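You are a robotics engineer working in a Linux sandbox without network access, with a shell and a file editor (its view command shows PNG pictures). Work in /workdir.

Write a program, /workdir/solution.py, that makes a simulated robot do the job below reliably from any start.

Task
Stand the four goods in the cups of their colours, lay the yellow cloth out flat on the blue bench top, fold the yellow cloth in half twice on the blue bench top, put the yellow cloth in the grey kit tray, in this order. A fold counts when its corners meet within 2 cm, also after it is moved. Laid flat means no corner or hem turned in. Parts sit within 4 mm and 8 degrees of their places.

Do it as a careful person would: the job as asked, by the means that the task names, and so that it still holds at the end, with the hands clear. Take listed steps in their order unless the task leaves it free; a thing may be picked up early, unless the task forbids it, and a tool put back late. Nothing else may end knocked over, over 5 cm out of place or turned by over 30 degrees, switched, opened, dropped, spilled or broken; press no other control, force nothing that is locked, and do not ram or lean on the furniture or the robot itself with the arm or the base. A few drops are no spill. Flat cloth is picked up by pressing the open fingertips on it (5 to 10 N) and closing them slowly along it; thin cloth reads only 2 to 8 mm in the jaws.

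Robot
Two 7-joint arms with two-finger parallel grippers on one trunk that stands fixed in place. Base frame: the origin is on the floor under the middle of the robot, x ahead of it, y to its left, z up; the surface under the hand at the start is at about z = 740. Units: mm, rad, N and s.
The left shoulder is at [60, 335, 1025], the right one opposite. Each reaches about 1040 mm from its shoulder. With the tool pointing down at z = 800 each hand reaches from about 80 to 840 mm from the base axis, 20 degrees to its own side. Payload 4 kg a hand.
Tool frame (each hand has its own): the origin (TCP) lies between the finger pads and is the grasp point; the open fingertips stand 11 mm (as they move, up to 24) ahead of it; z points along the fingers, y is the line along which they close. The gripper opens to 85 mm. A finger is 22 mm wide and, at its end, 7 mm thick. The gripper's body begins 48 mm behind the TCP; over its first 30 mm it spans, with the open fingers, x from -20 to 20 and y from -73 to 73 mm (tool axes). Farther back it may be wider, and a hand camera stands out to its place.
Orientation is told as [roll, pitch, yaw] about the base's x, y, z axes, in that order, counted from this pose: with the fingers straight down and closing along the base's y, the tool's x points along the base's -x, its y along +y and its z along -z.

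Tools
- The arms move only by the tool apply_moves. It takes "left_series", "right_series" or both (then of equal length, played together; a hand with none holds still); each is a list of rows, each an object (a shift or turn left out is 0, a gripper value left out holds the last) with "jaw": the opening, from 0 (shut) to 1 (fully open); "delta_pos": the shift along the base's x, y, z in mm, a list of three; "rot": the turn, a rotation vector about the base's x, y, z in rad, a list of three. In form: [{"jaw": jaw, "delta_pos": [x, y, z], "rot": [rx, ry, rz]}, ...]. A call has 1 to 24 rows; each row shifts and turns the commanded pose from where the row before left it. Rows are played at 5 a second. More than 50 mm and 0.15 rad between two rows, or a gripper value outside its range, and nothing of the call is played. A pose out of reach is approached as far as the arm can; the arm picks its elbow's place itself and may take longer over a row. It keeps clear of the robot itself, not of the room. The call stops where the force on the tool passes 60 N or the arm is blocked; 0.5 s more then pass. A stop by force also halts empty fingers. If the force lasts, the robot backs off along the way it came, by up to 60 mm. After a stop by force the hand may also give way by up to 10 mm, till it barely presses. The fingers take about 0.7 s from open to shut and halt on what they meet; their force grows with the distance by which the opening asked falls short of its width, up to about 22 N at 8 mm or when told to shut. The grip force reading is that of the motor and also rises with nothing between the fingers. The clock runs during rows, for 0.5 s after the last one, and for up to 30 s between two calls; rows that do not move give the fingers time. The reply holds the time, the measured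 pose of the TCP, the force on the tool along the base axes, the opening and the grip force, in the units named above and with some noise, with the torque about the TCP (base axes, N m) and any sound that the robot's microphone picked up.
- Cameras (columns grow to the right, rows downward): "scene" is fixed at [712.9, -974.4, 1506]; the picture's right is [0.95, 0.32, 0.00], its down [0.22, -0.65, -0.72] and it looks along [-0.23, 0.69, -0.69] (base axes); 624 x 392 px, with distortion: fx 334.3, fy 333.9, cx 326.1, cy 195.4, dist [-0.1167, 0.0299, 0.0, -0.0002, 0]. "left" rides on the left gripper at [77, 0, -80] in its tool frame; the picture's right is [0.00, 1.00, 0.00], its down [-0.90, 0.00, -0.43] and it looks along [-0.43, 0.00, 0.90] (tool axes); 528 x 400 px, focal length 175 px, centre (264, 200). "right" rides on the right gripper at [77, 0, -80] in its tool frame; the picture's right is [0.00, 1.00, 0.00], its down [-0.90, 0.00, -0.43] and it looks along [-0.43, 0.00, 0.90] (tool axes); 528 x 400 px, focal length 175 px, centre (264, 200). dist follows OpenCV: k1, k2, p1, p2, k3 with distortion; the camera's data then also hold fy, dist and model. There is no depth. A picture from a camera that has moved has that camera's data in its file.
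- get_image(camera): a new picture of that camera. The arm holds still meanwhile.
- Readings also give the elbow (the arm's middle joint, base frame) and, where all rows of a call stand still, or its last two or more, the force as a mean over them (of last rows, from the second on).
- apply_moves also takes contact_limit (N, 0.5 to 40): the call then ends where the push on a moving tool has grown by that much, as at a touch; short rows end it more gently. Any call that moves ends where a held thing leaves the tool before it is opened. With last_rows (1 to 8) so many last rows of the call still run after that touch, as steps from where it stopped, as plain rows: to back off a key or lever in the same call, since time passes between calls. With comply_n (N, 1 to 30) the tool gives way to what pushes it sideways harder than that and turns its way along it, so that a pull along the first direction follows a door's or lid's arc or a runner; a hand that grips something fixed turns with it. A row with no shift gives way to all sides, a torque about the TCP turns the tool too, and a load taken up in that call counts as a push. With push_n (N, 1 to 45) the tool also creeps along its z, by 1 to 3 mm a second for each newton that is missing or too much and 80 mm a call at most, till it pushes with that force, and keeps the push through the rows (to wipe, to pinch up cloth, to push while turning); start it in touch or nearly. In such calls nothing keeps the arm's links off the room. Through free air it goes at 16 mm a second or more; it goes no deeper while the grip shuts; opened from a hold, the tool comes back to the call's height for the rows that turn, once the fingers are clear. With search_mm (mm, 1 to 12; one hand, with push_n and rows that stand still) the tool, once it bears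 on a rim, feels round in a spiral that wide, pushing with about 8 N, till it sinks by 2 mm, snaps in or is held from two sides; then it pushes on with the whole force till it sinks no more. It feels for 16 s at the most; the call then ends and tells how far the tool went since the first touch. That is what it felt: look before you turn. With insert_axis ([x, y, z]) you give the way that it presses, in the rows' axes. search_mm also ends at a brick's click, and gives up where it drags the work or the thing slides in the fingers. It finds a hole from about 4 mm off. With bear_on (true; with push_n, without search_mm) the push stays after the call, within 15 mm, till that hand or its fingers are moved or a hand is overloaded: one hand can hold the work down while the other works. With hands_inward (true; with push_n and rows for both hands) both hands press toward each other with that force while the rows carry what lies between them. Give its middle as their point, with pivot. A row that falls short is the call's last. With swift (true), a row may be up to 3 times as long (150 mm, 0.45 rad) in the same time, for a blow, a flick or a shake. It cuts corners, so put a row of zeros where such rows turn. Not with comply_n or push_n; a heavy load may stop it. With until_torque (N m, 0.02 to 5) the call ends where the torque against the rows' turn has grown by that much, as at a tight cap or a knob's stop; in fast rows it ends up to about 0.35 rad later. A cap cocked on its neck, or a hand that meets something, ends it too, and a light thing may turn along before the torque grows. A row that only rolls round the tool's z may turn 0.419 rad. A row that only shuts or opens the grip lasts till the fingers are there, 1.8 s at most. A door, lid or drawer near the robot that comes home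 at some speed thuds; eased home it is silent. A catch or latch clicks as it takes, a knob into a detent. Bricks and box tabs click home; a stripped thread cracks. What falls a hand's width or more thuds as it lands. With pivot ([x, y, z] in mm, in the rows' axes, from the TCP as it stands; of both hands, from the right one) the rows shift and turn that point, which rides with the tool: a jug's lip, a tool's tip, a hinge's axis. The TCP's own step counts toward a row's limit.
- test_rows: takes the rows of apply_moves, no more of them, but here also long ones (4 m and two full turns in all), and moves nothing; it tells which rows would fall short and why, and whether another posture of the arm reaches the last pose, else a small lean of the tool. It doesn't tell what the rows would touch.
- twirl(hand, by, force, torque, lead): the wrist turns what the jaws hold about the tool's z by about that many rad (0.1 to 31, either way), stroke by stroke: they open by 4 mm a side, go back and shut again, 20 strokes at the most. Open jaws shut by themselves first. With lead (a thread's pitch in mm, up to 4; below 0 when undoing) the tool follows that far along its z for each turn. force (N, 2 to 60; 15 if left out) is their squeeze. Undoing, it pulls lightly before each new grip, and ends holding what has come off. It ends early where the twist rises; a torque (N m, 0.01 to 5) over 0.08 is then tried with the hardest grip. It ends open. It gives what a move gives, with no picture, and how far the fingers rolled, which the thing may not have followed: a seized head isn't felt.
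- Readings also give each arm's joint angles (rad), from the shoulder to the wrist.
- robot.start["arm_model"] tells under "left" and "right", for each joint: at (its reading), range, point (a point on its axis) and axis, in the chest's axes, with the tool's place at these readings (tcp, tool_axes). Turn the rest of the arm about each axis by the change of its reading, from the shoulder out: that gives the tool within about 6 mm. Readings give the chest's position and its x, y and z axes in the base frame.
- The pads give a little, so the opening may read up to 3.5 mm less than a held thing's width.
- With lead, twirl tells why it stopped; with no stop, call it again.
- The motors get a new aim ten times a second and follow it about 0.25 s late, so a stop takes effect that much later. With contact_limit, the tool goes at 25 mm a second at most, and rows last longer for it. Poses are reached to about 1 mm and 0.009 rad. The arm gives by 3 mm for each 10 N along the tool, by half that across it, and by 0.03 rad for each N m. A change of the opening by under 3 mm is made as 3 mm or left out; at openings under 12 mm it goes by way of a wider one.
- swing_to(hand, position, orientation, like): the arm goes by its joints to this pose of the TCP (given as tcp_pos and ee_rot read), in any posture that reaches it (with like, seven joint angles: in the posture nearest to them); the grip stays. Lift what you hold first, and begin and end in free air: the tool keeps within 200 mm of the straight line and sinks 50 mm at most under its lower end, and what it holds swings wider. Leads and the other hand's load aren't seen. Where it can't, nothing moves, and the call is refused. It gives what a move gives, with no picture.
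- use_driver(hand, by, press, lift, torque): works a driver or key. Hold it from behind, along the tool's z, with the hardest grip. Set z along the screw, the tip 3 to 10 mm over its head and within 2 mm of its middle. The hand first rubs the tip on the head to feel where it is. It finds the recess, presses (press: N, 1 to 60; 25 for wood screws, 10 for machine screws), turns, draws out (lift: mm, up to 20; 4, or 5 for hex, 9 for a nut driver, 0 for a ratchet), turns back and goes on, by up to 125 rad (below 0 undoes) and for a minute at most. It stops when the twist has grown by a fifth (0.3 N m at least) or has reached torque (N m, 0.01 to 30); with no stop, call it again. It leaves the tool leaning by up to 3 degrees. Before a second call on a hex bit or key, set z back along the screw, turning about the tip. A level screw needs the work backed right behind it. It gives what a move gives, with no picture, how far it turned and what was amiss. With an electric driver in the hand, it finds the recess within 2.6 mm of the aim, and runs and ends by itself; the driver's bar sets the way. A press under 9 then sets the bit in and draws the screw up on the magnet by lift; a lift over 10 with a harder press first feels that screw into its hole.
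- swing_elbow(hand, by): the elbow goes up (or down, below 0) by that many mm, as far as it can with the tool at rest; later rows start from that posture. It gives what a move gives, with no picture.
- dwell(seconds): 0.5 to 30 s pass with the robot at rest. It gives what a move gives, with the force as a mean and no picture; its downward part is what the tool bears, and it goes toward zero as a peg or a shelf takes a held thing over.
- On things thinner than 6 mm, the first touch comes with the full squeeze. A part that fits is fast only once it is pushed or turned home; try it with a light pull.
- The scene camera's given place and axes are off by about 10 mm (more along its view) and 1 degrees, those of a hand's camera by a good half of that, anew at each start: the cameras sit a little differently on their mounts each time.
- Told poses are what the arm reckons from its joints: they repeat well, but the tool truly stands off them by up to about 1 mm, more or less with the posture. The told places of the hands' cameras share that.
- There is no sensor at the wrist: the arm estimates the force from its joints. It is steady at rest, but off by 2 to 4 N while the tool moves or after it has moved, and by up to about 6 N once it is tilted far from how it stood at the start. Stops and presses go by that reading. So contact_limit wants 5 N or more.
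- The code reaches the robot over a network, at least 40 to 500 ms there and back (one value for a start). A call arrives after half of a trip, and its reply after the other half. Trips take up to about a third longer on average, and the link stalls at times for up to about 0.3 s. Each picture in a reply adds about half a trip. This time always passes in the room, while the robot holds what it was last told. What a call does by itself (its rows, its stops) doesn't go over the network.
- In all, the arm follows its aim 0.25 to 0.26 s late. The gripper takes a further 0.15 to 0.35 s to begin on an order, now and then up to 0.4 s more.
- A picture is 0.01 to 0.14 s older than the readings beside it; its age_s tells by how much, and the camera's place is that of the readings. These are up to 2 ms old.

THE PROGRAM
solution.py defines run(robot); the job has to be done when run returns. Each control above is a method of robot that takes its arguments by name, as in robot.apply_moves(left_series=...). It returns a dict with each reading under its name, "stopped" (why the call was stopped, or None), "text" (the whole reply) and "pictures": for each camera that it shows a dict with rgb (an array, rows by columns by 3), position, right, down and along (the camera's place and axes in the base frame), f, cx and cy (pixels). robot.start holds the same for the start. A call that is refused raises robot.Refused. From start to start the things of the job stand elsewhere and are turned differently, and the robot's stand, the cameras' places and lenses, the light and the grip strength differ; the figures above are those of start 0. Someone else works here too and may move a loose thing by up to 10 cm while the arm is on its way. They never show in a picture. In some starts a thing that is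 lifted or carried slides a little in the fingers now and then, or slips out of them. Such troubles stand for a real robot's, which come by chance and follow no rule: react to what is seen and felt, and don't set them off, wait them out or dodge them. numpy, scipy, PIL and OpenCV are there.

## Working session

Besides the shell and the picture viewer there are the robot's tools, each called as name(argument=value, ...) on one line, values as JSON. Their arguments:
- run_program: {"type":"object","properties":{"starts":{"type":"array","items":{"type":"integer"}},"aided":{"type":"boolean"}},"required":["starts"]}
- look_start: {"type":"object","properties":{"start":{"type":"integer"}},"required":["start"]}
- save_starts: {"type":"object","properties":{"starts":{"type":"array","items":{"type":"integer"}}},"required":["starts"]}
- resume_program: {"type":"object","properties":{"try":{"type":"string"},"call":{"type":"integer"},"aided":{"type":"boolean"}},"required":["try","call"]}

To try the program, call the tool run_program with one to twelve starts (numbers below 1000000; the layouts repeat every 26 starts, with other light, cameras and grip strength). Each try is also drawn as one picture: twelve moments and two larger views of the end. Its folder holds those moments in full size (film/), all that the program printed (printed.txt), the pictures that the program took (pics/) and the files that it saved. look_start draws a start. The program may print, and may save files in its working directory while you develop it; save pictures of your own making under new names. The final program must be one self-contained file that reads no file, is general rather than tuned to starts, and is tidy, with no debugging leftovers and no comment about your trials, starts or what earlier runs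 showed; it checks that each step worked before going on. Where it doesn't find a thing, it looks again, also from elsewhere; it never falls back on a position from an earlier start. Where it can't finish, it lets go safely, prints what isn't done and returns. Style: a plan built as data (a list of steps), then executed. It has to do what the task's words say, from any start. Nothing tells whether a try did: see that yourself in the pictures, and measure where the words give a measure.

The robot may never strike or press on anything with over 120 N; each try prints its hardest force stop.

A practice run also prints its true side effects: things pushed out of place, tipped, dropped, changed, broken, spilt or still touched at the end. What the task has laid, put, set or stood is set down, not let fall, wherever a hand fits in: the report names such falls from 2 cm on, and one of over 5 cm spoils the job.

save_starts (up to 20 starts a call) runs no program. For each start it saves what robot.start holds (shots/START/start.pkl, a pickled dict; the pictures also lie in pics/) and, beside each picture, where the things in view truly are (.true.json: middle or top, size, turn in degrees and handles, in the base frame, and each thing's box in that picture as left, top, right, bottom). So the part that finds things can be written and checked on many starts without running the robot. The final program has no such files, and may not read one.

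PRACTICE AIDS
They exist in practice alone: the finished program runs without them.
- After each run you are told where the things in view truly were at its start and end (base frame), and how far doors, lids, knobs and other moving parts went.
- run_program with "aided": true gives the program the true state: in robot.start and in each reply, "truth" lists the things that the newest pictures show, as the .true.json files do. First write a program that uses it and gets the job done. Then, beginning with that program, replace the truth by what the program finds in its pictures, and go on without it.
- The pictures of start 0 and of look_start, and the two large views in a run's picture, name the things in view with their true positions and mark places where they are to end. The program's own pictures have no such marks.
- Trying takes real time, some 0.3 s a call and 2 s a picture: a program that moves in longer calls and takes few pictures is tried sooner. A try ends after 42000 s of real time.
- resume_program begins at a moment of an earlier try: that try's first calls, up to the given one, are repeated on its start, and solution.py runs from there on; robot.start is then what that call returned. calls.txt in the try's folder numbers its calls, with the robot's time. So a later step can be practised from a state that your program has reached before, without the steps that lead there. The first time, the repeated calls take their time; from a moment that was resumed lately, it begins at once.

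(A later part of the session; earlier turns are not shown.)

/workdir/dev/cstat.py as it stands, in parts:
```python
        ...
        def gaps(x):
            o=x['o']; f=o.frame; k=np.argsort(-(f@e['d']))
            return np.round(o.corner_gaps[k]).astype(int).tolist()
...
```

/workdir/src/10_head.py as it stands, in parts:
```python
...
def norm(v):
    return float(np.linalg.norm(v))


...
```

```bash
cd /workdir && cat src/73_smooth.py src/74_spread.py
```

```text
# ---------------------------------------------------------------- smoothing the cloth with the fingertips

# By how much a corner falls short of a right angle's tip, at most, if it lies flat, and if only its tip stands up.
SHARP, UPRIGHT = 5.0, 8.5


def stroke_poses(hand, way, yaw):
    """Poses of one orientation with the shut fingertips just above the places along a way."""
    rot = max((reaching(hand, at(xy, BENCH_Z), yaw) for xy in way), key=slant).rot
    return [Pose(at(xy, BENCH_Z + 5) - rot[:, 2] * fingertip(0.0), rot, 0.0) for xy in way]


def stroke_options(job, hand, way):
    """The hand's poses along a way at its three best yaws, as (comfort, poses)."""
    options = []
    for twist in np.arange(8) * np.pi / 4:
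        poses = stroke_poses(hand, way, heading(way[-1] - way[0]) + twist)
        comfort = min(30.0, 3 * clearance(job, poses), *(ease(hand, pose.pos, pose.rot) for pose in poses))
        options.append((comfort - 6 * abs(np.cos(twist)) - 25 * slant(poses[0]) - 100 * (comfort < 0), poses))
    return sorted(options, key=lambda option: -option[0])[:3]


def plan_strokes(job, ways):
    """Share two ways out to the hands and turn each hand as suits it best. Returns the comfort and the poses."""
    options = []
    for order in itertools.permutations(ways):
        choices = [stroke_options(job, hand, way) for hand, way in zip(HANDS, order)]
        for (first, left), (second, right) in itertools.product(*choices):
            pairs = [dict(zip(HANDS, poses)) for poses in zip(left, right)]
            gap = min(map(arm_gap, pairs + [hovering(pairs[0]), hovering(pairs[-1])]))
            options.append((first + second + min(gap, 20) - 100 * (gap < 0), {"left": left, "right": right}))
    return max(options, key=lambda option: option[0])


def start_stroke(job, way, push):
    """Touch the cloth at the start of a way with the shut fingertips of the hand that suits it best. Returns that hand
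    and its poses along the way at the height of the touch."""
    comfort, hand, poses = max(((comfort - 20 * arm_cost, hand, poses) for arm_cost, hand in enumerate(HANDS)
                                for comfort, poses in stroke_options(job, hand, way)), key=lambda option: option[0])
    if comfort < -50:
        return None, []
    debug_stroke({hand: poses}, push)
    approach(job, {hand: poses[0]})
    job.go({hand: Pose(), "rows": 3}, push_n=push)
    return hand, [pose._replace(pos=pose.pos + job.arms.pos(hand) - poses[0].pos) for pose in poses]


def end_stroke(job, poses):
    job.go({**{hand: Pose(job.arms.pos(hand) + 40 * UP) for hand in poses}, "step": 20}, hovering(poses))
    look_at_cloth(job)


def tug(job, k):
    """Press a fingertip on the very tip of the cloth's corner k and draw it outward, which opens a pleat behind it."""
    outline = job.cloth
    outward = unit(outline.frame[k] - outline.middle)
    tip = outline.points[np.argmax(outline.points @ outward)]
    hand, poses = start_stroke(job, [tip - 2 * outward, outline.frame[k] + 14 * outward], 4.0)
    if hand:
        job.go({hand: poses[1], "step": 8}, push_n=4.0)
        end_stroke(job, {hand: poses[1]})


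def brush(job, k):
    """Sweep a fingertip outward just above the cloth's corner k, which turns a flap on top of it out,
    and press that flat."""
    corner, gap = job.cloth.frame[k], job.cloth.corner_gaps[k]
    hand, poses = start_stroke(job, [corner + depth * unit(job.cloth.middle - corner) for depth in (2 * gap + 28, 12, 2)], 3.0)
    if hand:
        start, end, tip = (Pose(pose.pos + 3 * UP) for pose in poses)
        job.go({hand: start}, {hand: end, "step": 8})
        job.go({hand: tip, "rows": 4}, push_n=5.0)
        end_stroke(job, {hand: poses[2]})


def corner_spot(outline, k, depth):
    """The place nearest to the frame's corner k that lies this deep inside the outline."""
    corner = outline.frame[k % 4]
    grid = corner + np.stack(np.meshgrid(*[np.arange(-120.0, 121, 3)] * 2), -1).reshape(-1, 2)
    for xy in grid[np.argsort(np.linalg.norm(grid - corner, axis=1))]:
        if outline.depth(xy) >= depth:
            return xy
    return outline.middle


def plan_tow(job, outline, k):
    """Poses for both hands that draw the cloth away by the corners of side k, or None if there is no room for it."""
    first, second = (corner_spot(outline, k + j, 15.0) for j in (0, 1))
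    edge = unit(second - first)
    outward = -across(edge)
    wider = np.clip((CLOTH - 35 - norm(second - first)) / 2, 0, 10) * edge
    for distance in (90.0, 65.0, 40.0):
        if cloth_room(job, outline.frame[[k, (k + 1) % 4]] + distance * outward).min() > -12:
            comfort, poses = plan_strokes(job, [[xy, xy + distance / 2 * outward + side * wider, xy + distance * outward + side * wider]
                                               for xy, side in ((first, -1), (second, 1))])
            if comfort > -50:
                return poses
    return None


def tow(job, k):
    """Press the shut fingertips on the corners of side k and draw the cloth along, which straightens all that trails."""
    arms, poses = job.arms, plan_tow(job, job.cloth, k)
    if not poses:
        return
    debug_stroke(poses)
    approach(job, {hand: path[0] for hand, path in poses.items()})
    job.go({**{hand: Pose() for hand in HANDS}, "rows": 3}, push_n=4.5)
    shifts = {hand: arms.pos(hand) - path[0].pos for hand, path in poses.items()}
    job.go(*({**{hand: Pose(path[k].pos + shifts[hand]) for hand, path in poses.items()}, "step": 12} for k in (1, 2)), push_n=4.5)
    job.cloth_place = job.cloth.middle + (poses["left"][-1].pos - poses["left"][0].pos)[:2]
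    end_stroke(job, {hand: path[-1] for hand, path in poses.items()})


def is_square(outline):
    """Whether the outline is the cloth's whole square, with no hem turned in."""
    debug("square?", outline.spread, outline.sides, outline.corner_gaps, outline.raggedness)
    return outline.spread > 0.97 and outline.sides.min() > CLOTH - 11 and outline.raggedness < 5 + 0.7 * outline.corner_gaps.max()


def shortfall(job, k):
    """By how much the cloth's corner k is blunt; unless it plainly is, look at it closely."""
    if job.cloth.corner_gaps[k] > 14:
        return job.cloth.corner_gaps[k]
    xy = np.minimum(job.cloth.frame[k], [job.bench.far - 100, job.bench.left - 170])
    job.shift(with_parked({"left": overhead(xy, 240)}))
    gap = bluntness(job.look("left"), job.cloth, k)
    debug_corner(job, k, gap)
    return gap


def open_corner(job, way):
    """Work on the corner that lies in a direction until it is sharp. Returns by how much it stays blunt."""
    for remedy in (tug, brush, tug, None):
        k = job.cloth.corner_toward(way)
        gap = shortfall(job, k)
        if not remedy or not SHARP < gap < 36:
            return gap
        remedy(job, k)


def smooth_cloth(job, direction, tolerance):
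    """Tow the cloth against the direction of its lay, to the sides and forward while that may help, and open its
    corners. Returns the directions of the corners that stay turned in, or None if it needs another lay anyway."""
    for _ in range(2):
        for way, least in zip((-direction, across(direction), -across(direction), direction), (0.72, 0.85, 0.88, 0.9)):
            if is_square(job.cloth) or job.cloth.spread < least:
                break
            k = job.cloth.side_toward(way)
            if job.cloth.corner_gaps[[k, (k + 1) % 4]].max() < 26:
                tow(job, k)
        if job.cloth.spread < 0.91 or job.cloth.corner_gaps.max() > 36:
            return None
        blunt = [way for way in job.cloth.frame - job.cloth.middle if open_corner(job, way) > tolerance]
        if blunt or is_square(job.cloth):
            return blunt
    return None
# ---------------------------------------------------------------- spreading the cloth

# One lift and lay: by a "tip" alone, by the two ends of the "length", or by the corners of an "edge";
# a "turn" is a lift by two opposite sides after which the cloth is laid the other side up.
Lift = namedtuple("Lift", "kind hold lay")


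def tip_grip(outline, index, opening=48.0):
    """A grip that closes across a tip of the outline."""
    tip = outline.points[index]
    flanks = outline.points[(index + np.r_[-22:-8, 9:23]) % len(outline.points)]
    inward = unit(flanks.mean(0) - tip)
    return Grip(tip + 26 * inward, heading(inward), opening)


def flank_grip(outline, index, partner, opening):
    """A grip on the edge beside a tip, on the side that lies farther from the line to the partner tip."""
    points = outline.points
    flanks = [points[(index + way * np.array([26, 36, 46])) % len(points)][::way] for way in (1, -1)]
    axis = unit(points[partner] - points[index])
    before, place, after = max(flanks, key=lambda flank: abs(cross(axis, flank[1] - points[index])))
    inward = across(unit(after - before))
    return Grip(place + 12 * inward, heading(inward), opening)


def corner_grip(outline, index, partner, opening):
    """A grip at a corner that closes along the edge toward the partner corner, with the inner finger at rest."""
    if outline.angles(50.0)[index] < 1.2:
        return tip_grip(outline, index)
    corner = outline.points[index]
    edge = unit(outline.points[partner] - corner)
    inward = across(edge) * np.sign(cross(edge, outline.middle - corner))
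    xy = corner + edge * (opening / 2 + 5) + 11 * inward
    for _ in range(20):
        inner, outer = (outline.depth(xy + side * opening / 2 * edge) for side in (1, -1))
        if inner < 8:
            xy = xy + 1.5 * inward
        elif outer < 4:
            xy = xy + 1.5 * edge
    return Grip(xy, heading(inward), opening, opening / 2 * edge)


def edge_pairs(outline, last):
    """Pairs of corners, as (cost, first, second), ordered by how much they look like the ends of one of the
    cloth's own edges. What trailed in the last lay hung lowest, so it is a true corner."""
    points, angles = outline.points, outline.angles(30.0)
    ahead = points @ last.lay.direction if last else np.zeros(len(points))
    ahead = (ahead - ahead.min()) / (200 if outline.spread > 0.92 else 15)
    pairs = []
    for first, second in itertools.permutations(outline.corners, 2):
        chord = points[second] - points[first]
        offsets = cross(outline.between(first, second) - points[first], unit(chord))
        if 210 < norm(chord) < 345 and offsets.max() < 70:
            cost = max(CLOTH - 5 - norm(chord), 3 * (norm(chord) - CLOTH - 8), 0) / 25
            cost += offsets.max() / 12 - offsets.min() / 25 + ahead[[first, second]].min()
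            bluntness = np.maximum(np.abs(angles[[first, second]] - np.pi / 2) - 0.2, 0).sum()
            pairs.append((cost + bluntness * (2 if outline.spread > 0.6 else 1), first, second))
    return sorted(pairs)


def has_side_hem(outline, line):
    """Whether nearly flat cloth is narrower along a line than across it. Such a hem stays turned in while the cloth
    hangs from that line, so the cloth is laid askew, for the hands to reach one of its long edges next."""
    sides = np.roll(outline.sides, -outline.side_toward(across(line)))
    return outline.spread > 0.88 and sides[::2].max() < sides[1::2].min() - 15


def lift_by_two(job, kind, grips):
    """The lift by two grips, laid sideways on, or None if the arms cannot make it."""
    def lays_for(hold):
        body = cross(along(hold.heading), job.cloth.middle - hold.middle)
        signs = [np.sign(body) * (1 if kind == "turn" else -1)] if abs(body) > 40 else [1, -1]
        length = 230.0 if kind == "turn" else 295 * min(1.0, 295 / hold.span)
        width, angles, drags = max(hold.span, CLOTH), [0, 0.3, -0.3], []
        if kind == "edge" and has_side_hem(job.cloth, along(hold.heading)):
            angles = [0.75, -0.75, 0.5, -0.5]
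        elif kind == "edge" and job.cloth.spread > 0.8 and -1 in signs:
            drags = plan_drags(job, width, 305.0, (60, 35))
        return drags + plan_landings(job, np.pi / 2 + np.array(angles), hold.span, width, length, [460, 400, 340], signs)

    hold, lay, comfort = best_hold(job, grips, lays_for)
    debug("comfort", comfort)
    return Lift(kind, hold, lay) if comfort > 0 and hold.span > 165 else None


def side_grips(outline, k, share, inset, opening):
    """Grips that close along side k, at a share of its length, and along the opposite side, straight across."""
    return [Grip(point + inset * inward, heading(inward), opening)
            for point, inward in (outline.side_point(k, share), outline.side_point((k + 2) % 4, 1 - share))]


def lift_to_turn(job, way, opening):
    """The lift that turns the cloth over. It leaves a wide flap with the corner that lies in this direction on top."""
    k = job.cloth.corner_toward(way)
    options = sorted([(k, 0.22), ((k - 1) % 4, 0.78)], key=lambda side: abs(job.cloth.side_point(*side)[1][0]))
    return next(filter(None, (lift_by_two(job, "turn", side_grips(job.cloth, *side, 12.0, opening)) for side in options)), None)


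def lift_by_edge(job, last, limit, opening):
    outline = job.cloth
    for cost, first, second in edge_pairs(outline, last)[:4]:
        debug("pair", cost, outline.points[first].round(), outline.points[second].round())
        grips = [corner_grip(outline, first, second, opening), corner_grip(outline, second, first, opening)]
        lift = cost < limit and lift_by_two(job, "edge", grips)
        if lift:
            lift.hold.slack = np.clip(CLOTH - 8 - norm(outline.points[first] - outline.points[second]), 0, 14)
            return lift
    return None


def lift_by_length(job, last, opening):
    """One grip is taken beside the blunter end, so that the two free corners do not come to lie on each other."""
    outline, points = job.cloth, job.cloth.points
    distances = np.linalg.norm(points[:, None] - points, axis=2)
    ends = np.unravel_index(distances.argmax(), distances.shape)
    if distances.max() < 290:
        return None
    if last.kind == "tip":
        sharp, blunt = sorted(ends, key=lambda end: -points[end] @ last.lay.direction)
    else:
        sharp, blunt = sorted(ends, key=lambda end: outline.angles(60.0)[end])
    second = flank_grip(outline, blunt, sharp, opening) if distances.max() > 350 else tip_grip(outline, blunt)
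    return lift_by_two(job, "length", [tip_grip(outline, sharp), second])


def lift_by_tip(job, last, opening, skip):
    """The lift by the tip that trailed last, else by another one, else by a place within the outline,
    leaving out so many that have failed."""
    outline = job.cloth
    merits = np.linalg.norm(outline.points - outline.middle, axis=1) - 12 * outline.angles(24.0)
    if last:
        merits -= outline.points @ last.lay.direction
    tips = sorted({*outline.corners, merits.argmax()}, key=lambda index: -merits[index])
    grips = [tip_grip(outline, index, opening) for index in tips[:4]]
    grips += [Grip((point + outline.middle) / 2, yaw, opening)
              for point in [outline.middle, *outline.points[tips[:4]]] for yaw in job.tray.yaw + np.array([0, np.pi / 2])]
    lays = plan_landings(job, [0.0, -0.5], 0.0, 220, 410.0, [490, 450, 410], [1])
    holds = (best_hold(job, [grip], lambda _: lays) for grip in grips if outline.depth(grip.xy) > 0)
    lifts = list(itertools.islice((Lift("tip", hold, lay) for hold, lay, comfort in holds if comfort > -5), skip + 1))
    if not lifts:
        raise Trouble("the cloth lies out of reach")
    return lifts[skip % len(lifts)]


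def next_lift(job, history, misses, blunt):
    """Choose how to lift the cloth next. Hung from one tip, it shows a true corner; hung by its length, a second
    one next to it; hung by these two, it opens. A narrow grip takes the top layer alone but may miss."""
    spread, last, kinds = job.cloth.spread, (history or [None])[-1], [lift.kind for lift in history]
    opening = (44.0 if spread > 0.85 else 40.0 if spread > 0.56 else 36.0) + 5 * min(misses, 4)
    lift = blunt and lift_to_turn(job, blunt[0], opening)
    patience = 9 if spread > 0.8 else 6
    if spread > 0.56 and kinds[-patience:] != ["edge"] * patience or kinds[-1:] == ["length"]:
        lift = lift or lift_by_edge(job, last, 9.0, opening)
    elif kinds[-1:] != ["edge"]:
        lift = lift_by_edge(job, last, 1.2, opening)
    # Where the first rounds have not opened the cloth, it is hung from two tips in turn.
    second_tip = kinds.count("tip") > 2 and kinds[-1] == "tip" != kinds[-2]
    if not lift and kinds[-1:] != ["length"] and "tip" in kinds[-3:] and not second_tip:
        lift = lift_by_length(job, last, opening)
    return lift or lift_by_tip(job, last, (40.0 if kinds.count("tip") > 1 else 48.0) + 6 * min(misses, 5), misses // 2)


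def spread_cloth(job):
    """Lift and lay the cloth, each time by better corners, and smooth it until it lies flat and ready to fold."""
    history, misses = [], 0
    for _ in range(40):
        try:
            look_at_cloth(job)
            last = history[-1] if history else None
            turns, blunt = [lift.kind for lift in history].count("turn"), None
            if not last or last.kind != "turn":
                blunt = smooth_cloth(job, last.lay.direction if last else along(0.0), UPRIGHT + 4 * (turns > 3))
            if blunt == [] and plan_first_fold(job):
                return
            lift = next_lift(job, history, misses, blunt)
            debug_hold(lift.hold, lift.lay, lift.kind)
            if not pinch(job, lift.hold):
                misses += 1
                continue
            hang_and_lay(job, lift.hold, lift.lay)
            open_hands(job, {hand: SIDE[hand] * norm(grip.draw) * along(lift.lay.heading)
                             for hand, grip in lift.hold.grips.items()}, 56.0)
            history, misses = history + [lift], 0
            job.cloth_place = lift.lay.end - (205 if lift.kind == "tip" else 140) * lift.lay.direction
        except Trouble as trouble:
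            note(f"The cloth needs another try: {trouble}.")
            free_hands(job)
            history, misses = [], misses + 1
            if misses > 7:
                break
    raise Trouble("the cloth does not lie flat")
```

```bash
cd /workdir && cat src/70_cloth_seen.py; cat dev/t_f2.py; cat dev/story.py; python3 dev/story.py 097
```

```text
# ---------------------------------------------------------------- the cloth's outline

CLOTH = 315.0    # side of the square cloth
SPACING = 2.0    # between the points of an outline


def cross(a, b):
    return a[..., 0] * b[..., 1] - a[..., 1] * b[..., 0]


class Outline:
    """The cloth's silhouette on a level surface, as evenly spaced points that run anticlockwise."""

    def __init__(self, points):
        points = gaussian_filter1d(points, 0.8, axis=0, mode="wrap")
        area = cross(points, np.roll(points, -1, 0)).sum() / 2
        loop = np.r_[points, points[:1]][::int(np.sign(area))]
        run = np.r_[0, np.cumsum(np.linalg.norm(np.diff(loop, axis=0), axis=1))]
        self.points = np.stack([np.interp(np.arange(0, run[-1], SPACING), run, loop[:, k]) for k in (0, 1)], 1)
        self.area = abs(float(area))
        moments = cv2.moments(self.points.astype(np.float32))
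        self.middle = np.array([moments["m10"], moments["m01"]]) / moments["m00"]

    @property
    def spread(self):
        """The share of the cloth's full area that it covers."""
        return self.area / CLOTH ** 2

    def angles(self, arm):
        """The inner angle at every point, between the points that far before and after it."""
        steps = int(arm / SPACING)
        before, after = (np.roll(self.points, shift, 0) - self.points for shift in (steps, -steps))
        return np.arctan2(cross(after, before), (after * before).sum(1)) % (2 * np.pi)

    @cached_property
    def corners(self):
        """Indices of the points where the outline bends sharply outward."""
        angles = (self.angles(10.0) + self.angles(24.0) + self.angles(44.0)) / 3
        return np.flatnonzero((angles == minimum_filter1d(angles, 17, mode="wrap")) & (angles < 2.5))

    def between(self, first, last):
        """The points from one index on to another."""
        return self.points[(first + np.arange((last - first) % len(self.points) + 1)) % len(self.points)]

    def depth(self, xy):
        """How far a point lies inside the outline."""
        return cv2.pointPolygonTest(self.points.astype(np.float32), tuple(map(float, xy)), True)

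    @cached_property
    def frame(self):
        """The four corners, anticlockwise, of the quadrilateral whose sides fit the outline best."""
        corners = cv2.boxPoints(cv2.minAreaRect(self.points.astype(np.float32))).astype(float)
        corners = corners[::int(np.sign(cross(corners[1] - corners[0], corners[2] - corners[1])))]
        for _ in range(3):
            sides = np.roll(corners, -1, 0) - corners
            offsets = self.points[:, None] - corners
            nearest = np.abs(cross(sides, offsets) / np.linalg.norm(sides, axis=1)).argmin(1)
            shares = (offsets * sides).sum(2) / (sides ** 2).sum(1)
            lines = []
            for k in range(4):
                points = self.points[(nearest == k) & (np.abs(shares[:, k] - 0.5) < 0.42)]
                points = points if len(points) > 5 else corners[[k, (k + 1) % 4]]
                lines.append(cv2.fitLine(points.astype(np.float32), cv2.DIST_L1, 0, 0.01, 0.01).reshape(2, 2))
            if any(abs(cross(lines[k - 1][0], lines[k][0])) < 0.5 for k in range(4)):
                break
            corners = np.array([p + u * cross(q - p, v) / cross(u, v)
                                for (u, p), (v, q) in zip(lines[-1:] + lines, lines)], float)
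        return corners

    @cached_property
    def tips(self):
        """The frame's corners, moved to where they just enclose the outline close by."""
        tips = []
        for k, corner in enumerate(self.frame):
            normals = np.array([across(unit(self.frame[k - 1] - corner)), across(unit(corner - self.frame[(k + 1) % 4]))])
            close = self.points[np.linalg.norm(self.points - corner, axis=1) < self.corner_gaps[k] + 20]
            tips.append(np.linalg.solve(normals, (close @ normals.T).max(0)))
        return np.array(tips)

    @property
    def sides(self):
        return np.linalg.norm(np.roll(self.frame, -1, 0) - self.frame, axis=1)

    @property
    def corner_gaps(self):
        """How far the outline stays from each corner of its frame."""
        return np.linalg.norm(self.points[:, None] - self.frame, axis=2).min(0)

    def corner_toward(self, way):
        """The index of the frame's corner that lies farthest in a direction."""
        return int(np.argmax(self.frame @ way))

    def side_toward(self, way):
        """The index of the frame's side, and of its first corner, that faces a direction."""
        return int(np.argmax(cross(way, np.roll(self.frame, -1, 0) - self.frame)))

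    def side_point(self, k, share=0.5):
        """The place on the outline at a share of the way along the frame's side k, and the inward direction there."""
        a, b, c, d = np.roll(self.frame, -k, 0)
        point = a + share * (b - a)
        inward = unit(d + share * (c - d) - point)
        offsets = self.points - point
        close = (np.abs(cross(offsets, inward)) < 30) & (offsets @ inward < 60)
        return point + inward * (np.median(offsets[close] @ inward) if close.any() else 0.0), inward

    @property
    def raggedness(self):
        """The greatest distance from the outline to its frame."""
        frame = self.frame.astype(np.float32)
        return max(abs(cv2.pointPolygonTest(frame, tuple(point), True)) for point in self.points)


def trace_cloth(view, level=BENCH_Z + 2):
    """The outline of the largest yellow patch in a picture (or None), and whether all of it shows."""
    count, labels, stats, _ = cv2.connectedComponentsWithStats(cv2.morphologyEx(view.mask("yellow"), cv2.MORPH_CLOSE, disc(1)))
    if count < 2 or stats[1:, cv2.CC_STAT_AREA].max() < 300:
        return None, False
    patch = (labels == 1 + stats[1:, cv2.CC_STAT_AREA].argmax()).astype(np.uint8)
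    pixels, normals = view.outline(patch)
    if len(pixels) < 30:
        return None, False
    beyond = pixels + 4 * normals
    fingers = (sample(view.hsv[..., 1], beyond) < 0.2) & (beyond[:, 1] > 0.55 * view.size[1])
    whole = view.inside(cv2.findNonZero(patch)[:, 0], 5).all() and fingers.sum() < 4
    return Outline(view.on_level(pixels, level)), bool(whole)


def bluntness(view, outline, k):
    """How far the cloth's border in a close picture stays from where the edges at the outline's corner k would meet."""
    corner = outline.frame[k]
    points = view.on_level(view.outline(view.mask("yellow"))[0], BENCH_Z + 2)
    points = points[np.linalg.norm(points - corner, axis=1) < 90]
    lines = []
    for j in (1, -1):
        edge = unit(outline.frame[(k + j) % 4] - corner)
        near = points[(np.abs((points - corner) @ edge - 36) < 20) & (np.abs(cross(edge, points - corner)) < 14)]
        if len(near) < 10:
            return max(outline.corner_gaps[k], 12.0)
        lines.append((np.median(cross(edge, near - corner)), edge))
    offsets, edges = zip(*lines)
    meeting = corner + np.linalg.solve([across(edge) for edge in edges], offsets)
    outward = -unit(edges[0] + edges[1])
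    return float(((meeting - points) @ outward).min())
# usage: t_f2.py NNN : corners before and after fold 2, in the sheet's frame (along, across, z), from the lowest far corner
import sys,re,glob,numpy as np
for d in sorted(glob.glob(f'/workdir/runs/{sys.argv[1]}_start*')):
    last=None; first=None
    for l in open(d+'/dbg.txt'):
        m=re.match(r'## (folded|turned|stowed) call (\d+) (\[\[.*\]\]) \[.*?\] open (\S+)',l)
        if not m: continue
        c=np.array(eval(m[3]),float); o=float(m[4])
        if o>0.38: last=c; n=m[2]; continue
        if m[1]=='folded' and last is not None:
            i=np.argsort(last[:,0]); near,far=i[:2],i[2:]
            a=(last[far].mean(0)-last[near].mean(0))[:2]; a/=np.linalg.norm(a); R=np.array([[a[0],a[1],0],[-a[1],a[0],0],[0,0,1]])
            # layer order: the lower layer of the halved cloth holds one near and one far corner
            pairs=[(0,1),(2,3)] if np.linalg.norm(last[0]-last[1])>100 else [(1,2),(3,0)]
            pairs.sort(key=lambda p:last[list(p),2].sum())
            fl,nl=sorted(pairs[0],key=lambda k:-last[k,0]); fu,nu=sorted(pairs[1],key=lambda k:-last[k,0])
            f=lambda v:'(%3d %3d %3d)'%tuple(np.round(R@v))
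            print(d.split('_start')[1],m[2],'pre far',f(last[fu]-last[fl]),'near',f(last[nu]-last[nl]),'| L2',f(c[fu]-c[fl]),'L3',f(c[nu]-c[fl]),'L4',f(c[nl]-c[fl]),'L1 moved',f(c[fl]-last[fl]),'%.0f'%max(np.linalg.norm(p-q) for p in c for q in c))
            last=None
# usage: story.py NNN : one line per start with the sequence of actions and the unevenness after each
import sys,re,glob; sys.path.insert(0,'/workdir/dev'); from lib import *
def events(run):
    L,cams,V,b,t=loadc(run); txt=open(f'/workdir/runs/{run}/dbg.txt').read().split('\n'); out=[]; act=dict(kind='start'); var={}
    for l in txt:
        m=re.match(r'## (seen|folded|stowed) call (\d+)',l)
        if m:
            v=[v for v in V if v.i<=int(m[2])][-1]; o,_=trace_cloth(v); tr=thing(v.truth,'cloth','own_corners')
            out.append(dict(act,label=m[1],o=o,v=v,c=np.array(tr['own_corners']) if tr else None,t=v.state['t'])); act=dict(kind='-')
        elif l.startswith('## var'): var=eval(l[7:],{'np':np})
        elif l.startswith('## hold'):
            m=re.match(r"## hold \d+ (\{.*?\}) span (\S+) lay \[.*?\] \[(.*?)\] (\d+) (\w+) slack (\S+)",l)
            act=dict(kind=m[5],var=var,grips=eval(m[1],{'np':np}),span=float(m[2]),d=np.array(m[3].split(),float),travel=int(m[4]),slack=float(m[6]),drag='drag' in l)
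        elif l.startswith('## stroke'): w=np.array(eval(re.match(r'## stroke (\[.*\]) comfort',l)[1])); act=dict(kind='tow' if len(w)==2 else 'b' if len(w[0])==3 else 'g',ways=w)
        elif l.startswith('## corner') and out: out[-1].setdefault('close',[]).append([float(x) for x in l.split()[2:]])
        elif l.startswith('    pinched'):
            act['jaws']=eval(re.search(r'\[.*?\]',l)[0])
            if min(act['jaws'])<=0.7 or max(act['jaws'])>=18: act['kind']+='MISS'
        elif 'another try' in l: act['kind']+='!'+l.split(': ',1)[1][:22].replace(' ','_')
        elif l.startswith('## Could not') or l.startswith('## goods failed'): act['kind']+='!!'+l.split(':',1)[-1][1:26].replace(' ','_')
    return out
if __name__=='__main__':
    for d in sorted(glob.glob(f'/workdir/runs/{sys.argv[1]}_start*')):
        E=events(os.path.basename(d)); s=''
        for i,e in enumerate(E):
            if not e['o']: s+=' none'; continue
            u=unevenness(e['o']); k=e['kind']; k={'turn':'U','tip':'T','length':'L','edge':'D' if e.get('drag') else 'E','tow':'w','start':'S'}.get(k,k)
            if k=='E' and e['var'].get('kind'): k+=e['var']['kind'][0]+str(int(e['var']['flap']))+':'
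            if e['label']!='seen' and e['c'] is not None:
                D=np.sort([norm(a-b) for a,b in itertools.combinations(e['c'],2)]); s+=f" {e['label'][0].upper()}{k if '!' in k else ''}["+('%.0f,%.0f'%tuple(D[:2]) if e['o'].spread>0.4 else '%.0f'%D[-1])+']'; continue
            if i+1<len(E) and E[i+1]['label']=='folded': k+='<%.0f>'%min(norm(e['c'][0]-e['c'][2]),norm(e['c'][1]-e['c'][3]))
            s+=f" {k}{e['o'].spread*100:.0f}"+('{%s}'%','.join('%.0f'%x[2] for x in e['close']) if 'close' in e else '')
        print(os.path.basename(d)[4:],'t%d-%d'%(E[0]['t'],E[-1]['t']) if E else '',s)Traceback (most recent call last):
  File "/workdir/dev/story.py", line 24, in <module>
    E=events(os.path.basename(d)); s=''
  File "/workdir/dev/story.py", line 4, in events
    L,cams,V,b,t=loadc(run); txt=open(f'/workdir/runs/{run}/dbg.txt').read().split('\n'); out=[]; act=dict(kind='start'); var={}
                 ~~~~~^^^^^
  File "/workdir/dev/lib.py", line 35, in loadc
    L,cams,V=load(run); f=f'/workdir/runs/{run}/fix.pkl'
             ~~~~^^^^^
  File "/workdir/dev/lib.py", line 10, in load
    L=pickle.load(open(f'/workdir/runs/{run}/log.pkl','rb')); st=L[0][1]; cams={}; V=[]
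                  ~~~~^^^^^^^^^^^^^^^^^^^^^^^^^^^^^^^^^^^^^
FileNotFoundError: [Errno 2] No such file or directory: '/workdir/runs/097_start130/log.pkl'
```

```bash
cd /workdir && cat > dev/t_f1.py <<'E'
# usage: t_f1.py NNN.. : flat state before fold 1, pair offsets (upper - lower) after it: along crease (y), toward the open side, z
import sys,re,glob,numpy as np
for run in sys.argv[1:]:
  for d in sorted(glob.glob(f'/workdir/runs/{run}_start*')):
    flat=None; pin=''; hold=None; gaps=[]
    for l in open(d+'/dbg.txt'):
        if l.startswith('    pinched'): pin=l.split('pinched')[1].strip()
        if l.startswith('## corner'): gaps.append(float(l.split()[-1]))
        if l.startswith('## hold'): hold=l
        m=re.match(r'## (seen|folded) call (\d+) (\[\[.*\]\]) (\[.*?\]) open (\S+)',l)
        if not m: continue
        c=np.array(eval(m[3]),float); o=float(m[5])
        if m[1]=='seen': flat=c if o>0.9 else None; D=eval(m[4]); continue
        if flat is None: continue
        pairs=[(0,1),(2,3)] if np.linalg.norm(c[0]-c[1])<100 else [(1,2),(3,0)]
        pairs.sort(key=lambda p:-c[p[0],1])
        a=(c[list(pairs[0])].mean(0)-c[list(pairs[1])].mean(0))[:2]; a/=np.linalg.norm(a); R=np.array([[a[0],a[1],0],[-a[1],a[0],0],[0,0,1]])
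        halves=[(pairs[0][0],pairs[1][1]),(pairs[0][1],pairs[1][0])]
        halves.sort(key=lambda h:-flat[list(h),0].sum())  # the far half comes to lie below
        lo,up=halves
        f=lambda v:'(%3d %3d %3d)'%tuple(np.round(R@v))
        sh=(flat[list(up)].mean(0)-flat[list(lo)].mean(0))[:2]; e=(flat[up[0]]-flat[up[1]]+flat[lo[0]]-flat[lo[1]])[:2]; e/=np.linalg.norm(e)
        print(run,d.split('_start')[1],m[2],D[:4],'shear %3.0f'%(sh@e),'z',(flat[[up[0],lo[0],up[1],lo[1]],2]-740).astype(int).tolist(),'L',f(c[up[0]]-c[lo[0]]),'R',f(c[up[1]]-c[lo[1]]),'len',int(np.linalg.norm(c[up[0]]-c[up[1]])),int(np.linalg.norm(c[lo[0]]-c[lo[1]])),pin.split(']')[0][1:],hold.split()[-1])
        flat=None
E
python3 dev/t_f1.py 079 097; python3 dev/t_f2.py 079; python3 dev/t_f2.py 097
```

```text
079 117 252 [314, 314, 315, 316] shear   0 z [1, 1, 3, 2] L (  7  -6  -4) R (  8   7   6) len 314 315 2.0, 2.5 drag
079 117 529 [306, 313, 301, 308] shear   8 z [4, 8, 10, 7] L (  0   1   8) R ( 13  -5  14) len 300 313 2.8, 2.5 drag
079 118 239 [313, 316, 309, 315] shear   2 z [1, 5, 9, 3] L ( -2   0   2) R (  0  -2  10) len 315 317 3.6, 2.8 drag
079 118 602 [310, 309, 308, 316] shear   6 z [4, 12, 1, 5] L (  4  -1   5) R (  7   4   7) len 311 314 2.8, 3.6 drag
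079 119 470 [314, 314, 308, 316] shear   2 z [1, 1, 8, 1] L (  0   2   2) R (  6   2   7) len 310 316 3.3, 4.0 drag
079 120 279 [312, 308, 312, 309] shear   7 z [6, 10, 1, 1] L ( -2   2   6) R (  6  -2   2) len 309 317 2.9, 2.6 drag
079 120 533 [312, 306, 300, 314] shear  -5 z [11, 1, 6, 15] L (-10   2  11) R (  2   0   4) len 304 316 2.6, 2.9 drag
079 121 275 [309, 312, 309, 312] shear  -7 z [9, 4, 1, 10] L ( -4   0   7) R ( -1   4   1) len 312 315 2.9, 2.6 drag
079 121 444 [312, 303, 308, 311] shear   5 z [2, 3, 13, 7] L (  6 -15   3) R ( 11 -15  19) len 309 314 9.6, 3.2 drag
079 121 623 [312, 314, 307, 312] shear   5 z [2, 7, 1, 4] L (  8 -10   1) R ( 15   4   2) len 308 315 3.5, 2.9 drag
079 122 277 [304, 315, 315, 314] shear  -1 z [5, 1, 7, 2] L (  6  15   5) R (  4  -3  10) len 315 313 1.7, 3.3 drag
079 123 211 [300, 313, 314, 316] shear   1 z [1, 1, 1, 2] L ( -2  -1   2) R (  7   3  -3) len 308 317 2.9, 2.9 drag
079 124 239 [312, 313, 313, 314] shear   4 z [8, 2, 12, 1] L (  0   0   8) R (  3  -2  13) len 313 316 3.5, 2.9 drag
079 124 387 [314, 307, 312, 309] shear  -6 z [1, 4, 1, 12] L ( -8   6  -1) R ( -5   1   0) len 312 315 2.9, 2.9 drag
079 125 266 [315, 314, 304, 312] shear   0 z [1, 6, 1, 7] L (  4   5   2) R (  7   3   0) len 313 316 4.1, 3.2 drag
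079 125 666 [313, 309, 311, 307] shear   2 z [1, 1, 8, 6] L ( -8   7  -3) R ( -1  -1   4) len 308 315 5.2, 2.8 drag
079 126 197 [309, 317, 316, 307] shear   9 z [3, 1, 1, 1] L (  0   5   4) R ( -2 -10  -1) len 317 315 3.0, 3.0 drag
079 127 397 [316, 311, 309, 308] shear  -5 z [1, 1, 1, 5] L ( -4   0   1) R (  0   1   2) len 312 316 3.2, 4.1 drag
079 140 388 [311, 316, 310, 313] shear  -5 z [1, 7, 3, 7] L ( -2   0   3) R ( -1   0   3) len 316 317 2.8, 2.8 drag
079 140 607 [315, 306, 308, 309] shear   5 z [1, 1, 1, 1] L (  4   1   3) R (  7   4   2) len 311 314 2.1, 2.8 drag
097 130 324 [309, 312, 311, 317] shear   1 z [4, 3, 4, 2] L ( -6   4   7) R ( -9 -11   4) len 317 314 2.8, 2.8 drag
097 131 205 [309, 310, 313, 316] shear  -2 z [1, 1, 6, 9] L ( -2  -2   4) R (  0  -1   8) len 315 317 3.1, 3.7 drag
097 131 590 [314, 311, 311, 309] shear   1 z [10, 7, 1, 1] L (  2  -2  14) R (  6   0   3) len 310 314 2.8, 3.1 drag
097 132 416 [310, 305, 299, 312] shear   4 z [1, 1, 15, 5] L (-12   6  -6) R (  6  -5  18) len 297 315 4.8, 2.8 drag
097 133 250 [316, 314, 314, 296] shear  -5 z [1, 13, 1, 1] L ( -5   1   2) R ( -3 -21   0) len 314 316 1.4, 3.2 drag
097 134 448 [313, 312, 308, 313] shear  -2 z [3, 8, 1, 2] L ( -4  -5  14) R ( -2 -18   2) len 311 313 2.8, 2.4 drag
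097 135 393 [310, 316, 315, 314] shear  -1 z [1, 2, 7, 2] L (  1   6   1) R (  5   5  11) len 314 318 4.3, 4.8 drag
097 135 574 [312, 313, 302, 307] shear  13 z [1, 1, -9, 1] L (  3   5   1) R ( 12   3  -4) len 309 318 4.1, 2.4 drag
097 136 208 [309, 317, 306, 310] shear -11 z [1, 1, 1, 2] L ( -9  -1   0) R ( -2   2   2) len 308 315 3.0, 3.0 drag
097 136 497 [315, 317, 312, 303] shear  -1 z [1, 1, 1, 1] L (  9 -26   0) R (  3 -19  -3) len 317 311 3.0, 3.4 drag
097 138 204 [308, 307, 317, 315] shear  -0 z [1, 1, 1, 1] L ( 15 -20  -5) R (  6   8  -5) len 317 308 3.2, 2.9 drag
097 139 231 [311, 314, 313, 312] shear  -1 z [9, 1, 8, 1] L ( -3   3  11) R (  0   4   8) len 312 315 4.4, 2.4 drag
097 139 457 [300, 309, 304, 315] shear -15 z [7, 6, 2, 1] L (-13   4  11) R ( -7  15  -1) len 308 314 2.4, 2.4 drag
097 141 252 [309, 314, 308, 314] shear   0 z [1, 1, 7, 1] L ( -2   0   2) R ( -1   3   2) len 313 314 2.7, 3.1 drag
097 142 276 [311, 316, 303, 315] shear  10 z [8, 1, 8, 2] L (  1   3   7) R (  3  -2   9) len 313 315 4.0, 2.6 drag
097 142 641 [311, 308, 307, 311] shear   6 z [9, 13, 1, 1] L ( -1   1  12) R (  2  -5  -1) len 309 312 2.3, 3.6 drag
118 283 pre far (  0   2  10) near (  1   0   6) | L2 (  0   2   9) L3 (-11  -7   5) L4 ( -4  -3   7) L1 moved ( -1  -1   0) 15
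118 648 pre far ( -6  -4   8) near (-13  -4  15) | L2 ( -4  -4   7) L3 ( -2 -14  18) L4 (-14   8  21) L1 moved ( -1   4   0) 27
120 599 pre far ( -2  -1   4) near (  2  -1  18) | L2 ( -2  -1   1) L3 (-12  -9   3) L4 (  7  -7   8) L1 moved (  0   0   0) 20
121 493 pre far (-11  15  20) near ( -6  15   5) | L2 ( -7  15  14) L3 (-29 -32   0) L4 (-40 -46   0) L1 moved ( 21  45   0) 70
122 331 pre far ( -5   3  11) near ( -8  -9   7) | L2 ( -3   1   9) L3 ( -7  -2   9) L4 (-11   7  14) L1 moved ( -1  -1   0) 19
123 260 pre far (  8   3   2) near ( -2   1  -2) | L2 (  7   4   2) L3 (  9  -1   9) L4 (  4  -1  10) L1 moved (  0  -1  -1) 13
124 435 pre far ( -6   2   0) near ( -8   5   1) | L2 ( -5   1   0) L3 ( -4   2  14) L4 (-16   6   5) L1 moved (  1   0   0) 17
125 320 pre far ( -8  -3   0) near ( -4  -7   8) | L2 ( -5  -4   0) L3 ( -8 -11   9) L4 ( -7   5  13) L1 moved ( -1  -1   0) 17
125 714 pre far (  1   0   5) near (  9  -6   0) | L2 (  2   0   3) L3 ( -6  -6   9) L4 (  7   2   4) L1 moved (  0  -1   1) 15
126 243 pre far (  4  11   0) near ( -2  -5   8) | L2 (  3  10  -2) L3 ( -3  -7  -1) L4 (  3   1   6) L1 moved (  1  -1  -1) 18
140 437 pre far (  0  -1   3) near ( -1  -1   6) | L2 (  0  -1   4) L3 ( -7  -7  16) L4 (  0  -1  19) L1 moved (  0   0   0) 19
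140 663 pre far ( -6  -4   2) near ( -1  -2   1) | L2 ( -4  -3   2) L3 (  1  -7   2) L4 ( -1  -1   6) L1 moved (  1   1  -1) 7
131 313 pre far (  2   2   8) near (  2   0   6) | L2 ( -2  -2   1) L3 ( 25 -11   0) L4 ( 27  -8   8) L1 moved (-38  14   0) 30
131 648 pre far ( -6   0   3) near ( -4   0  17) | L2 ( -3  -2   1) L3 (  2 -12   0) L4 ( -2  -1  14) L1 moved (-10   8   0) 18
132 473 pre far ( -6   5  18) near ( 14  -6  -4) | L2 ( -1  -1  11) L3 ( -4 -17  10) L4 (  6 -13  14) L1 moved (-24  -4   0) 20
133 318 pre far (  3  22   0) near (  0  -2   9) | L2 (  9  27   0) L3 (  5  -3   1) L4 ( -6   4  11) L1 moved (-24   5   0) 31
134 503 pre far (  3  18   2) near ( -3   1  25) | L2 (  8  28   0) L3 (-14 -21   7) L4 (-10  -6  12) L1 moved (-10  20   0) 54
135 448 pre far ( -5  -5  11) near ( -2  -6   4) | L2 (  0  -1   7) L3 (-16 -39   0) L4 (-14 -30   1) L1 moved ( -1  25   0) 42
135 630 pre far ( 11   2   4) near (  4   4  -3) | L2 (  7   2   1) L3 ( -1 -10  10) L4 (  2 -15  -2) L1 moved (-10   6   2) 18
138 256 pre far (  7   8   6) near ( 13 -21   6) | L2 (  7   8   6) L3 (  4  -7  -1) L4 ( 20  17  -3) L1 moved ( -9   0   0) 29
139 290 pre far (  0  -4   8) near (  2  -2  11) | L2 (  1  -7   2) L3 ( -4 -15  -1) L4 (  3 -12   8) L1 moved (-17  -5  -7) 16
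139 520 pre far (  6 -16  -1) near ( 13  -4  11) | L2 (  8 -13   0) L3 (-10 -35   4) L4 ( 15 -31   6) L1 moved (-19   9  -1) 36
141 304 pre far (  1  -3   3) near (  2   1   1) | L2 (  0  -2   3) L3 ( -5  -8  11) L4 (  4  -7   5) L1 moved (-15   0  -3) 15
142 335 pre far ( -3   1   9) near ( -1  -3   8) | L2 ( -1   0   5) L3 (  5  -8   1) L4 ( 10  -3  11) L1 moved (-19  -1   0) 15
```

```bash
cd /workdir && cat > dev/t_res.py <<'E'
# usage: t_res.py NNN : max pair distance of the four corners at the stages of fold 2 and stow
import sys,re,glob,numpy as np,itertools
for d in sorted(glob.glob(f'/workdir/runs/{sys.argv[1]}_start*')):
    s=''
    for l in open(d+'/dbg.txt'):
        m=re.match(r'## res (\w+) call (\d+) rel (\[\[.*\]\]) jaws',l) or re.match(r'## (folded|stowed) call (\d+) (\[\[.*\]\]) ',l)
        if not m: continue
        c=np.array(eval(m[3]),float); D=np.sort([np.linalg.norm(a-b) for a,b in itertools.combinations(c,2)])
        if D[-1]>200:
            i=np.argsort(c[:,0]); v='%.0f,%.0f'%(np.linalg.norm(c[i[0]]-c[i[1]]),np.linalg.norm(c[i[2]]-c[i[3]]))
            if m[1]=='folded': s+='\n    '
        else: v='%.0f'%D[-1]
        s+=f" {m[1]}{m[2] if m[1] in('folded','stowed') else ''}[{v}]"
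    print(d.split('_start')[1],s)
E
python3 dev/t_res.py 097; grep -h "## res\|## stowed" runs/097_start132/dbg.txt | tail -6 | cut -c1-200;  grep -h "## res\|## stowed" runs/097_start142/dbg.txt | tail -7 | cut -c1-200; grep -h "## res\|## stowed" runs/097_start135/dbg.txt | tail -6 | cut -c1-200
```

```text
130 
     folded324[308,323] under[10,14] fed[8,13] taken[6,13] pinched[7,13]
131 
     folded205[317,315] under[2,8] fed[11,8] taken[2,8] down[2,8] under[24,8] fed[32,9] taken[7,9] pinched[16,9] down[39] down[37] folded313[30]
     folded590[7,14] under[21,7] fed[25,7] taken[19,7] pinched[19,7] down[28] down[28] folded648[18] under[23] fed[21] taken[19] hanging[21] down[23] stowed711[20]
132 
     folded416[303,309] under[15,20] fed[10,20] taken[11,20] pinched[12,21] down[38] down[37] folded473[20] under[21] fed[23] taken[17] hanging[15] down[15] stowed530[34]
133 
     folded250[311,319] under[16,22] fed[22,21] taken[21,21] pinched[21,21] down[36] down[42] folded318[31] under[32] fed[40] taken[41] hanging[42] down[42] stowed369[41]
134 
     folded448[313,312] under[19,18] fed[27,19] taken[13,19] pinched[13,19] down[26] down[49] folded503[54]
135 
     folded393[314,318] under[8,13] fed[13,13] taken[15,13] pinched[15,13] down[30] down[46] folded448[42]
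     folded574[6,13] under[7,12] fed[10,12] taken[12,12] pinched[11,12] down[31] down[33] folded630[18] under[25] fed[41] taken[37] hanging[33] down[30] stowed686[27]
136 
     folded208[9,3] under[8,3] fed[8,3] taken[9,3] down[9,3] under[19,3] fed[24,3] taken[34,3] down[34,3]
     folded497[311,317] under[27,20] fed[30,20] taken[28,20] down[28,20]
137 
138 
     folded204[302,323] under[27,12] fed[30,12] taken[28,12] pinched[28,12] down[26] down[26] folded256[29] under[38] fed[45] taken[41] hanging[39] down[38] stowed311[37]
139 
     folded231[312,315] under[11,9] fed[11,9] taken[8,9] pinched[7,10] down[26] down[26] folded290[16] under[17] fed[17] taken[15] hanging[16] down[14] stowed341[20]
     folded457[308,314] under[16,17] fed[13,16] taken[12,16] pinched[12,16] down[43] down[43] folded520[36]
141 
     folded252[4,3] under[2,4] fed[11,4] taken[4,4] pinched[4,3] down[23] down[24] folded304[15] under[15] fed[13] taken[17] hanging[15] down[14] stowed357[17]
142 
     folded276[10,8] under[8,10] fed[9,10] taken[8,10] pinched[9,10] down[28] down[28] folded335[15] under[21] fed[31] taken[16] hanging[15] down[16] stowed390[29]
     folded641[12,5]
## res under call 500 rel [[8, -40, -7], [5, -39, -1], [-9, -29, -1], [-8, -38, 2]] jaws 66.00 85.20 tip [300. 158. 751.] F [ 2. -1.  0.]
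## res fed call 507 rel [[-8, -30, -17], [-12, -29, -8], [-26, -19, -8], [-25, -27, -6]] jaws 66.00 85.20 tip [300. 158. 751.] F [ 1.  0. -0.]
## res taken call 509 rel [[-8, -10, 6], [-9, -10, 7], [-24, -9, 7], [-23, -14, 13]] jaws 4.50 85.20 tip [300. 139. 746.] F [1. 1. 4.]
## res hanging call 515 rel [[-3, 1, 15], [-4, 2, 16], [-1, 13, 24], [-2, 7, 28]] jaws 4.50 85.20 tip [ 358. -164.  996.] F [ 0. -1.  0.]
## res down call 520 rel [[18, -16, 10], [5, -9, 10], [7, -10, 11], [12, -19, 15]] jaws 4.50 85.20 tip [ 544. -348.  756.] F [ 1. -2.  2.]
## stowed call 530 [[564, -374, 758], [556, -345, 773], [556, -351, 766], [562, -367, 758]] [34, 9, 19, 7, 26, 27] open 0.20 top 781.00 err 34/30
## res down call 323 rel [[5, -24, -12], [3, -20, -2], [7, -20, 11], [-1, -24, 15]] jaws 2.30 15.80 tip [575.  64. 753.] F [1. 1. 1.]
## res under call 363 rel [[0, -35, -13], [-2, -39, -11], [0, -34, -4], [-9, -38, 6]] jaws 66.30 85.10 tip [302. 152. 751.] F [0. 2. 1.]
## res fed call 370 rel [[-14, -23, -23], [-16, -22, -19], [-2, -38, -11], [-28, -27, 1]] jaws 66.30 85.10 tip [302. 151. 751.] F [-2.  2.  1.]
## res taken call 372 rel [[-18, -5, 2], [-18, -6, 4], [-11, -13, 7], [-25, -12, 14]] jaws 5.60 85.10 tip [304. 132. 743.] F [1. 4. 4.]
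## res hanging call 377 rel [[-2, 13, 13], [-1, 11, 14], [-4, 1, 16], [0, 8, 27]] jaws 5.00 85.10 tip [354. -57. 998.] F [3. 1. 0.]
## res down call 382 rel [[19, -9, 3], [15, -10, 5], [6, -10, 12], [14, -18, 13]] jaws 5.30 85.10 tip [ 540. -244.  756.] F [1. 1. 2.]
## stowed call 390 [[568, -271, 756], [568, -253, 749], [574, -243, 753], [569, -271, 749]] [19, 12, 29, 7, 29, 18] open 0.24 top 782.00 err 29/29
## res under call 658 rel [[-14, -40, -6], [2, -41, -2], [9, -46, 1], [-10, -32, 2]] jaws 66.50 85.20 tip [402.  37. 750.] F [-1.  1. -2.]
## res fed call 665 rel [[-25, -39, -14], [-1, -38, -9], [-25, -26, -7], [10, -46, 2]] jaws 66.50 85.20 tip [402.  37. 750.] F [ 0.  1. -2.]
## res taken call 667 rel [[-26, -9, 8], [-27, -20, 12], [-6, -17, 13], [8, -22, 17]] jaws 4.10 85.20 tip [402.  19. 746.] F [1. 3. 5.]
## res hanging call 671 rel [[-9, -26, 7], [-9, -14, 16], [-8, 1, 26], [-13, -8, 32]] jaws 4.10 85.20 tip [ 456. -210.  996.] F [ 0. -0. -1.]
## res down call 674 rel [[16, -13, 11], [3, -12, 19], [17, -20, 21], [-11, -11, 24]] jaws 4.10 85.20 tip [ 643. -395.  755.] F [0. 1. 2.]
## stowed call 686 [[663, -426, 751], [664, -419, 745], [638, -421, 752], [646, -418, 755]] [9, 27, 9, 19, 26, 21] open 0.27 top 764.00 err 27/26
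```

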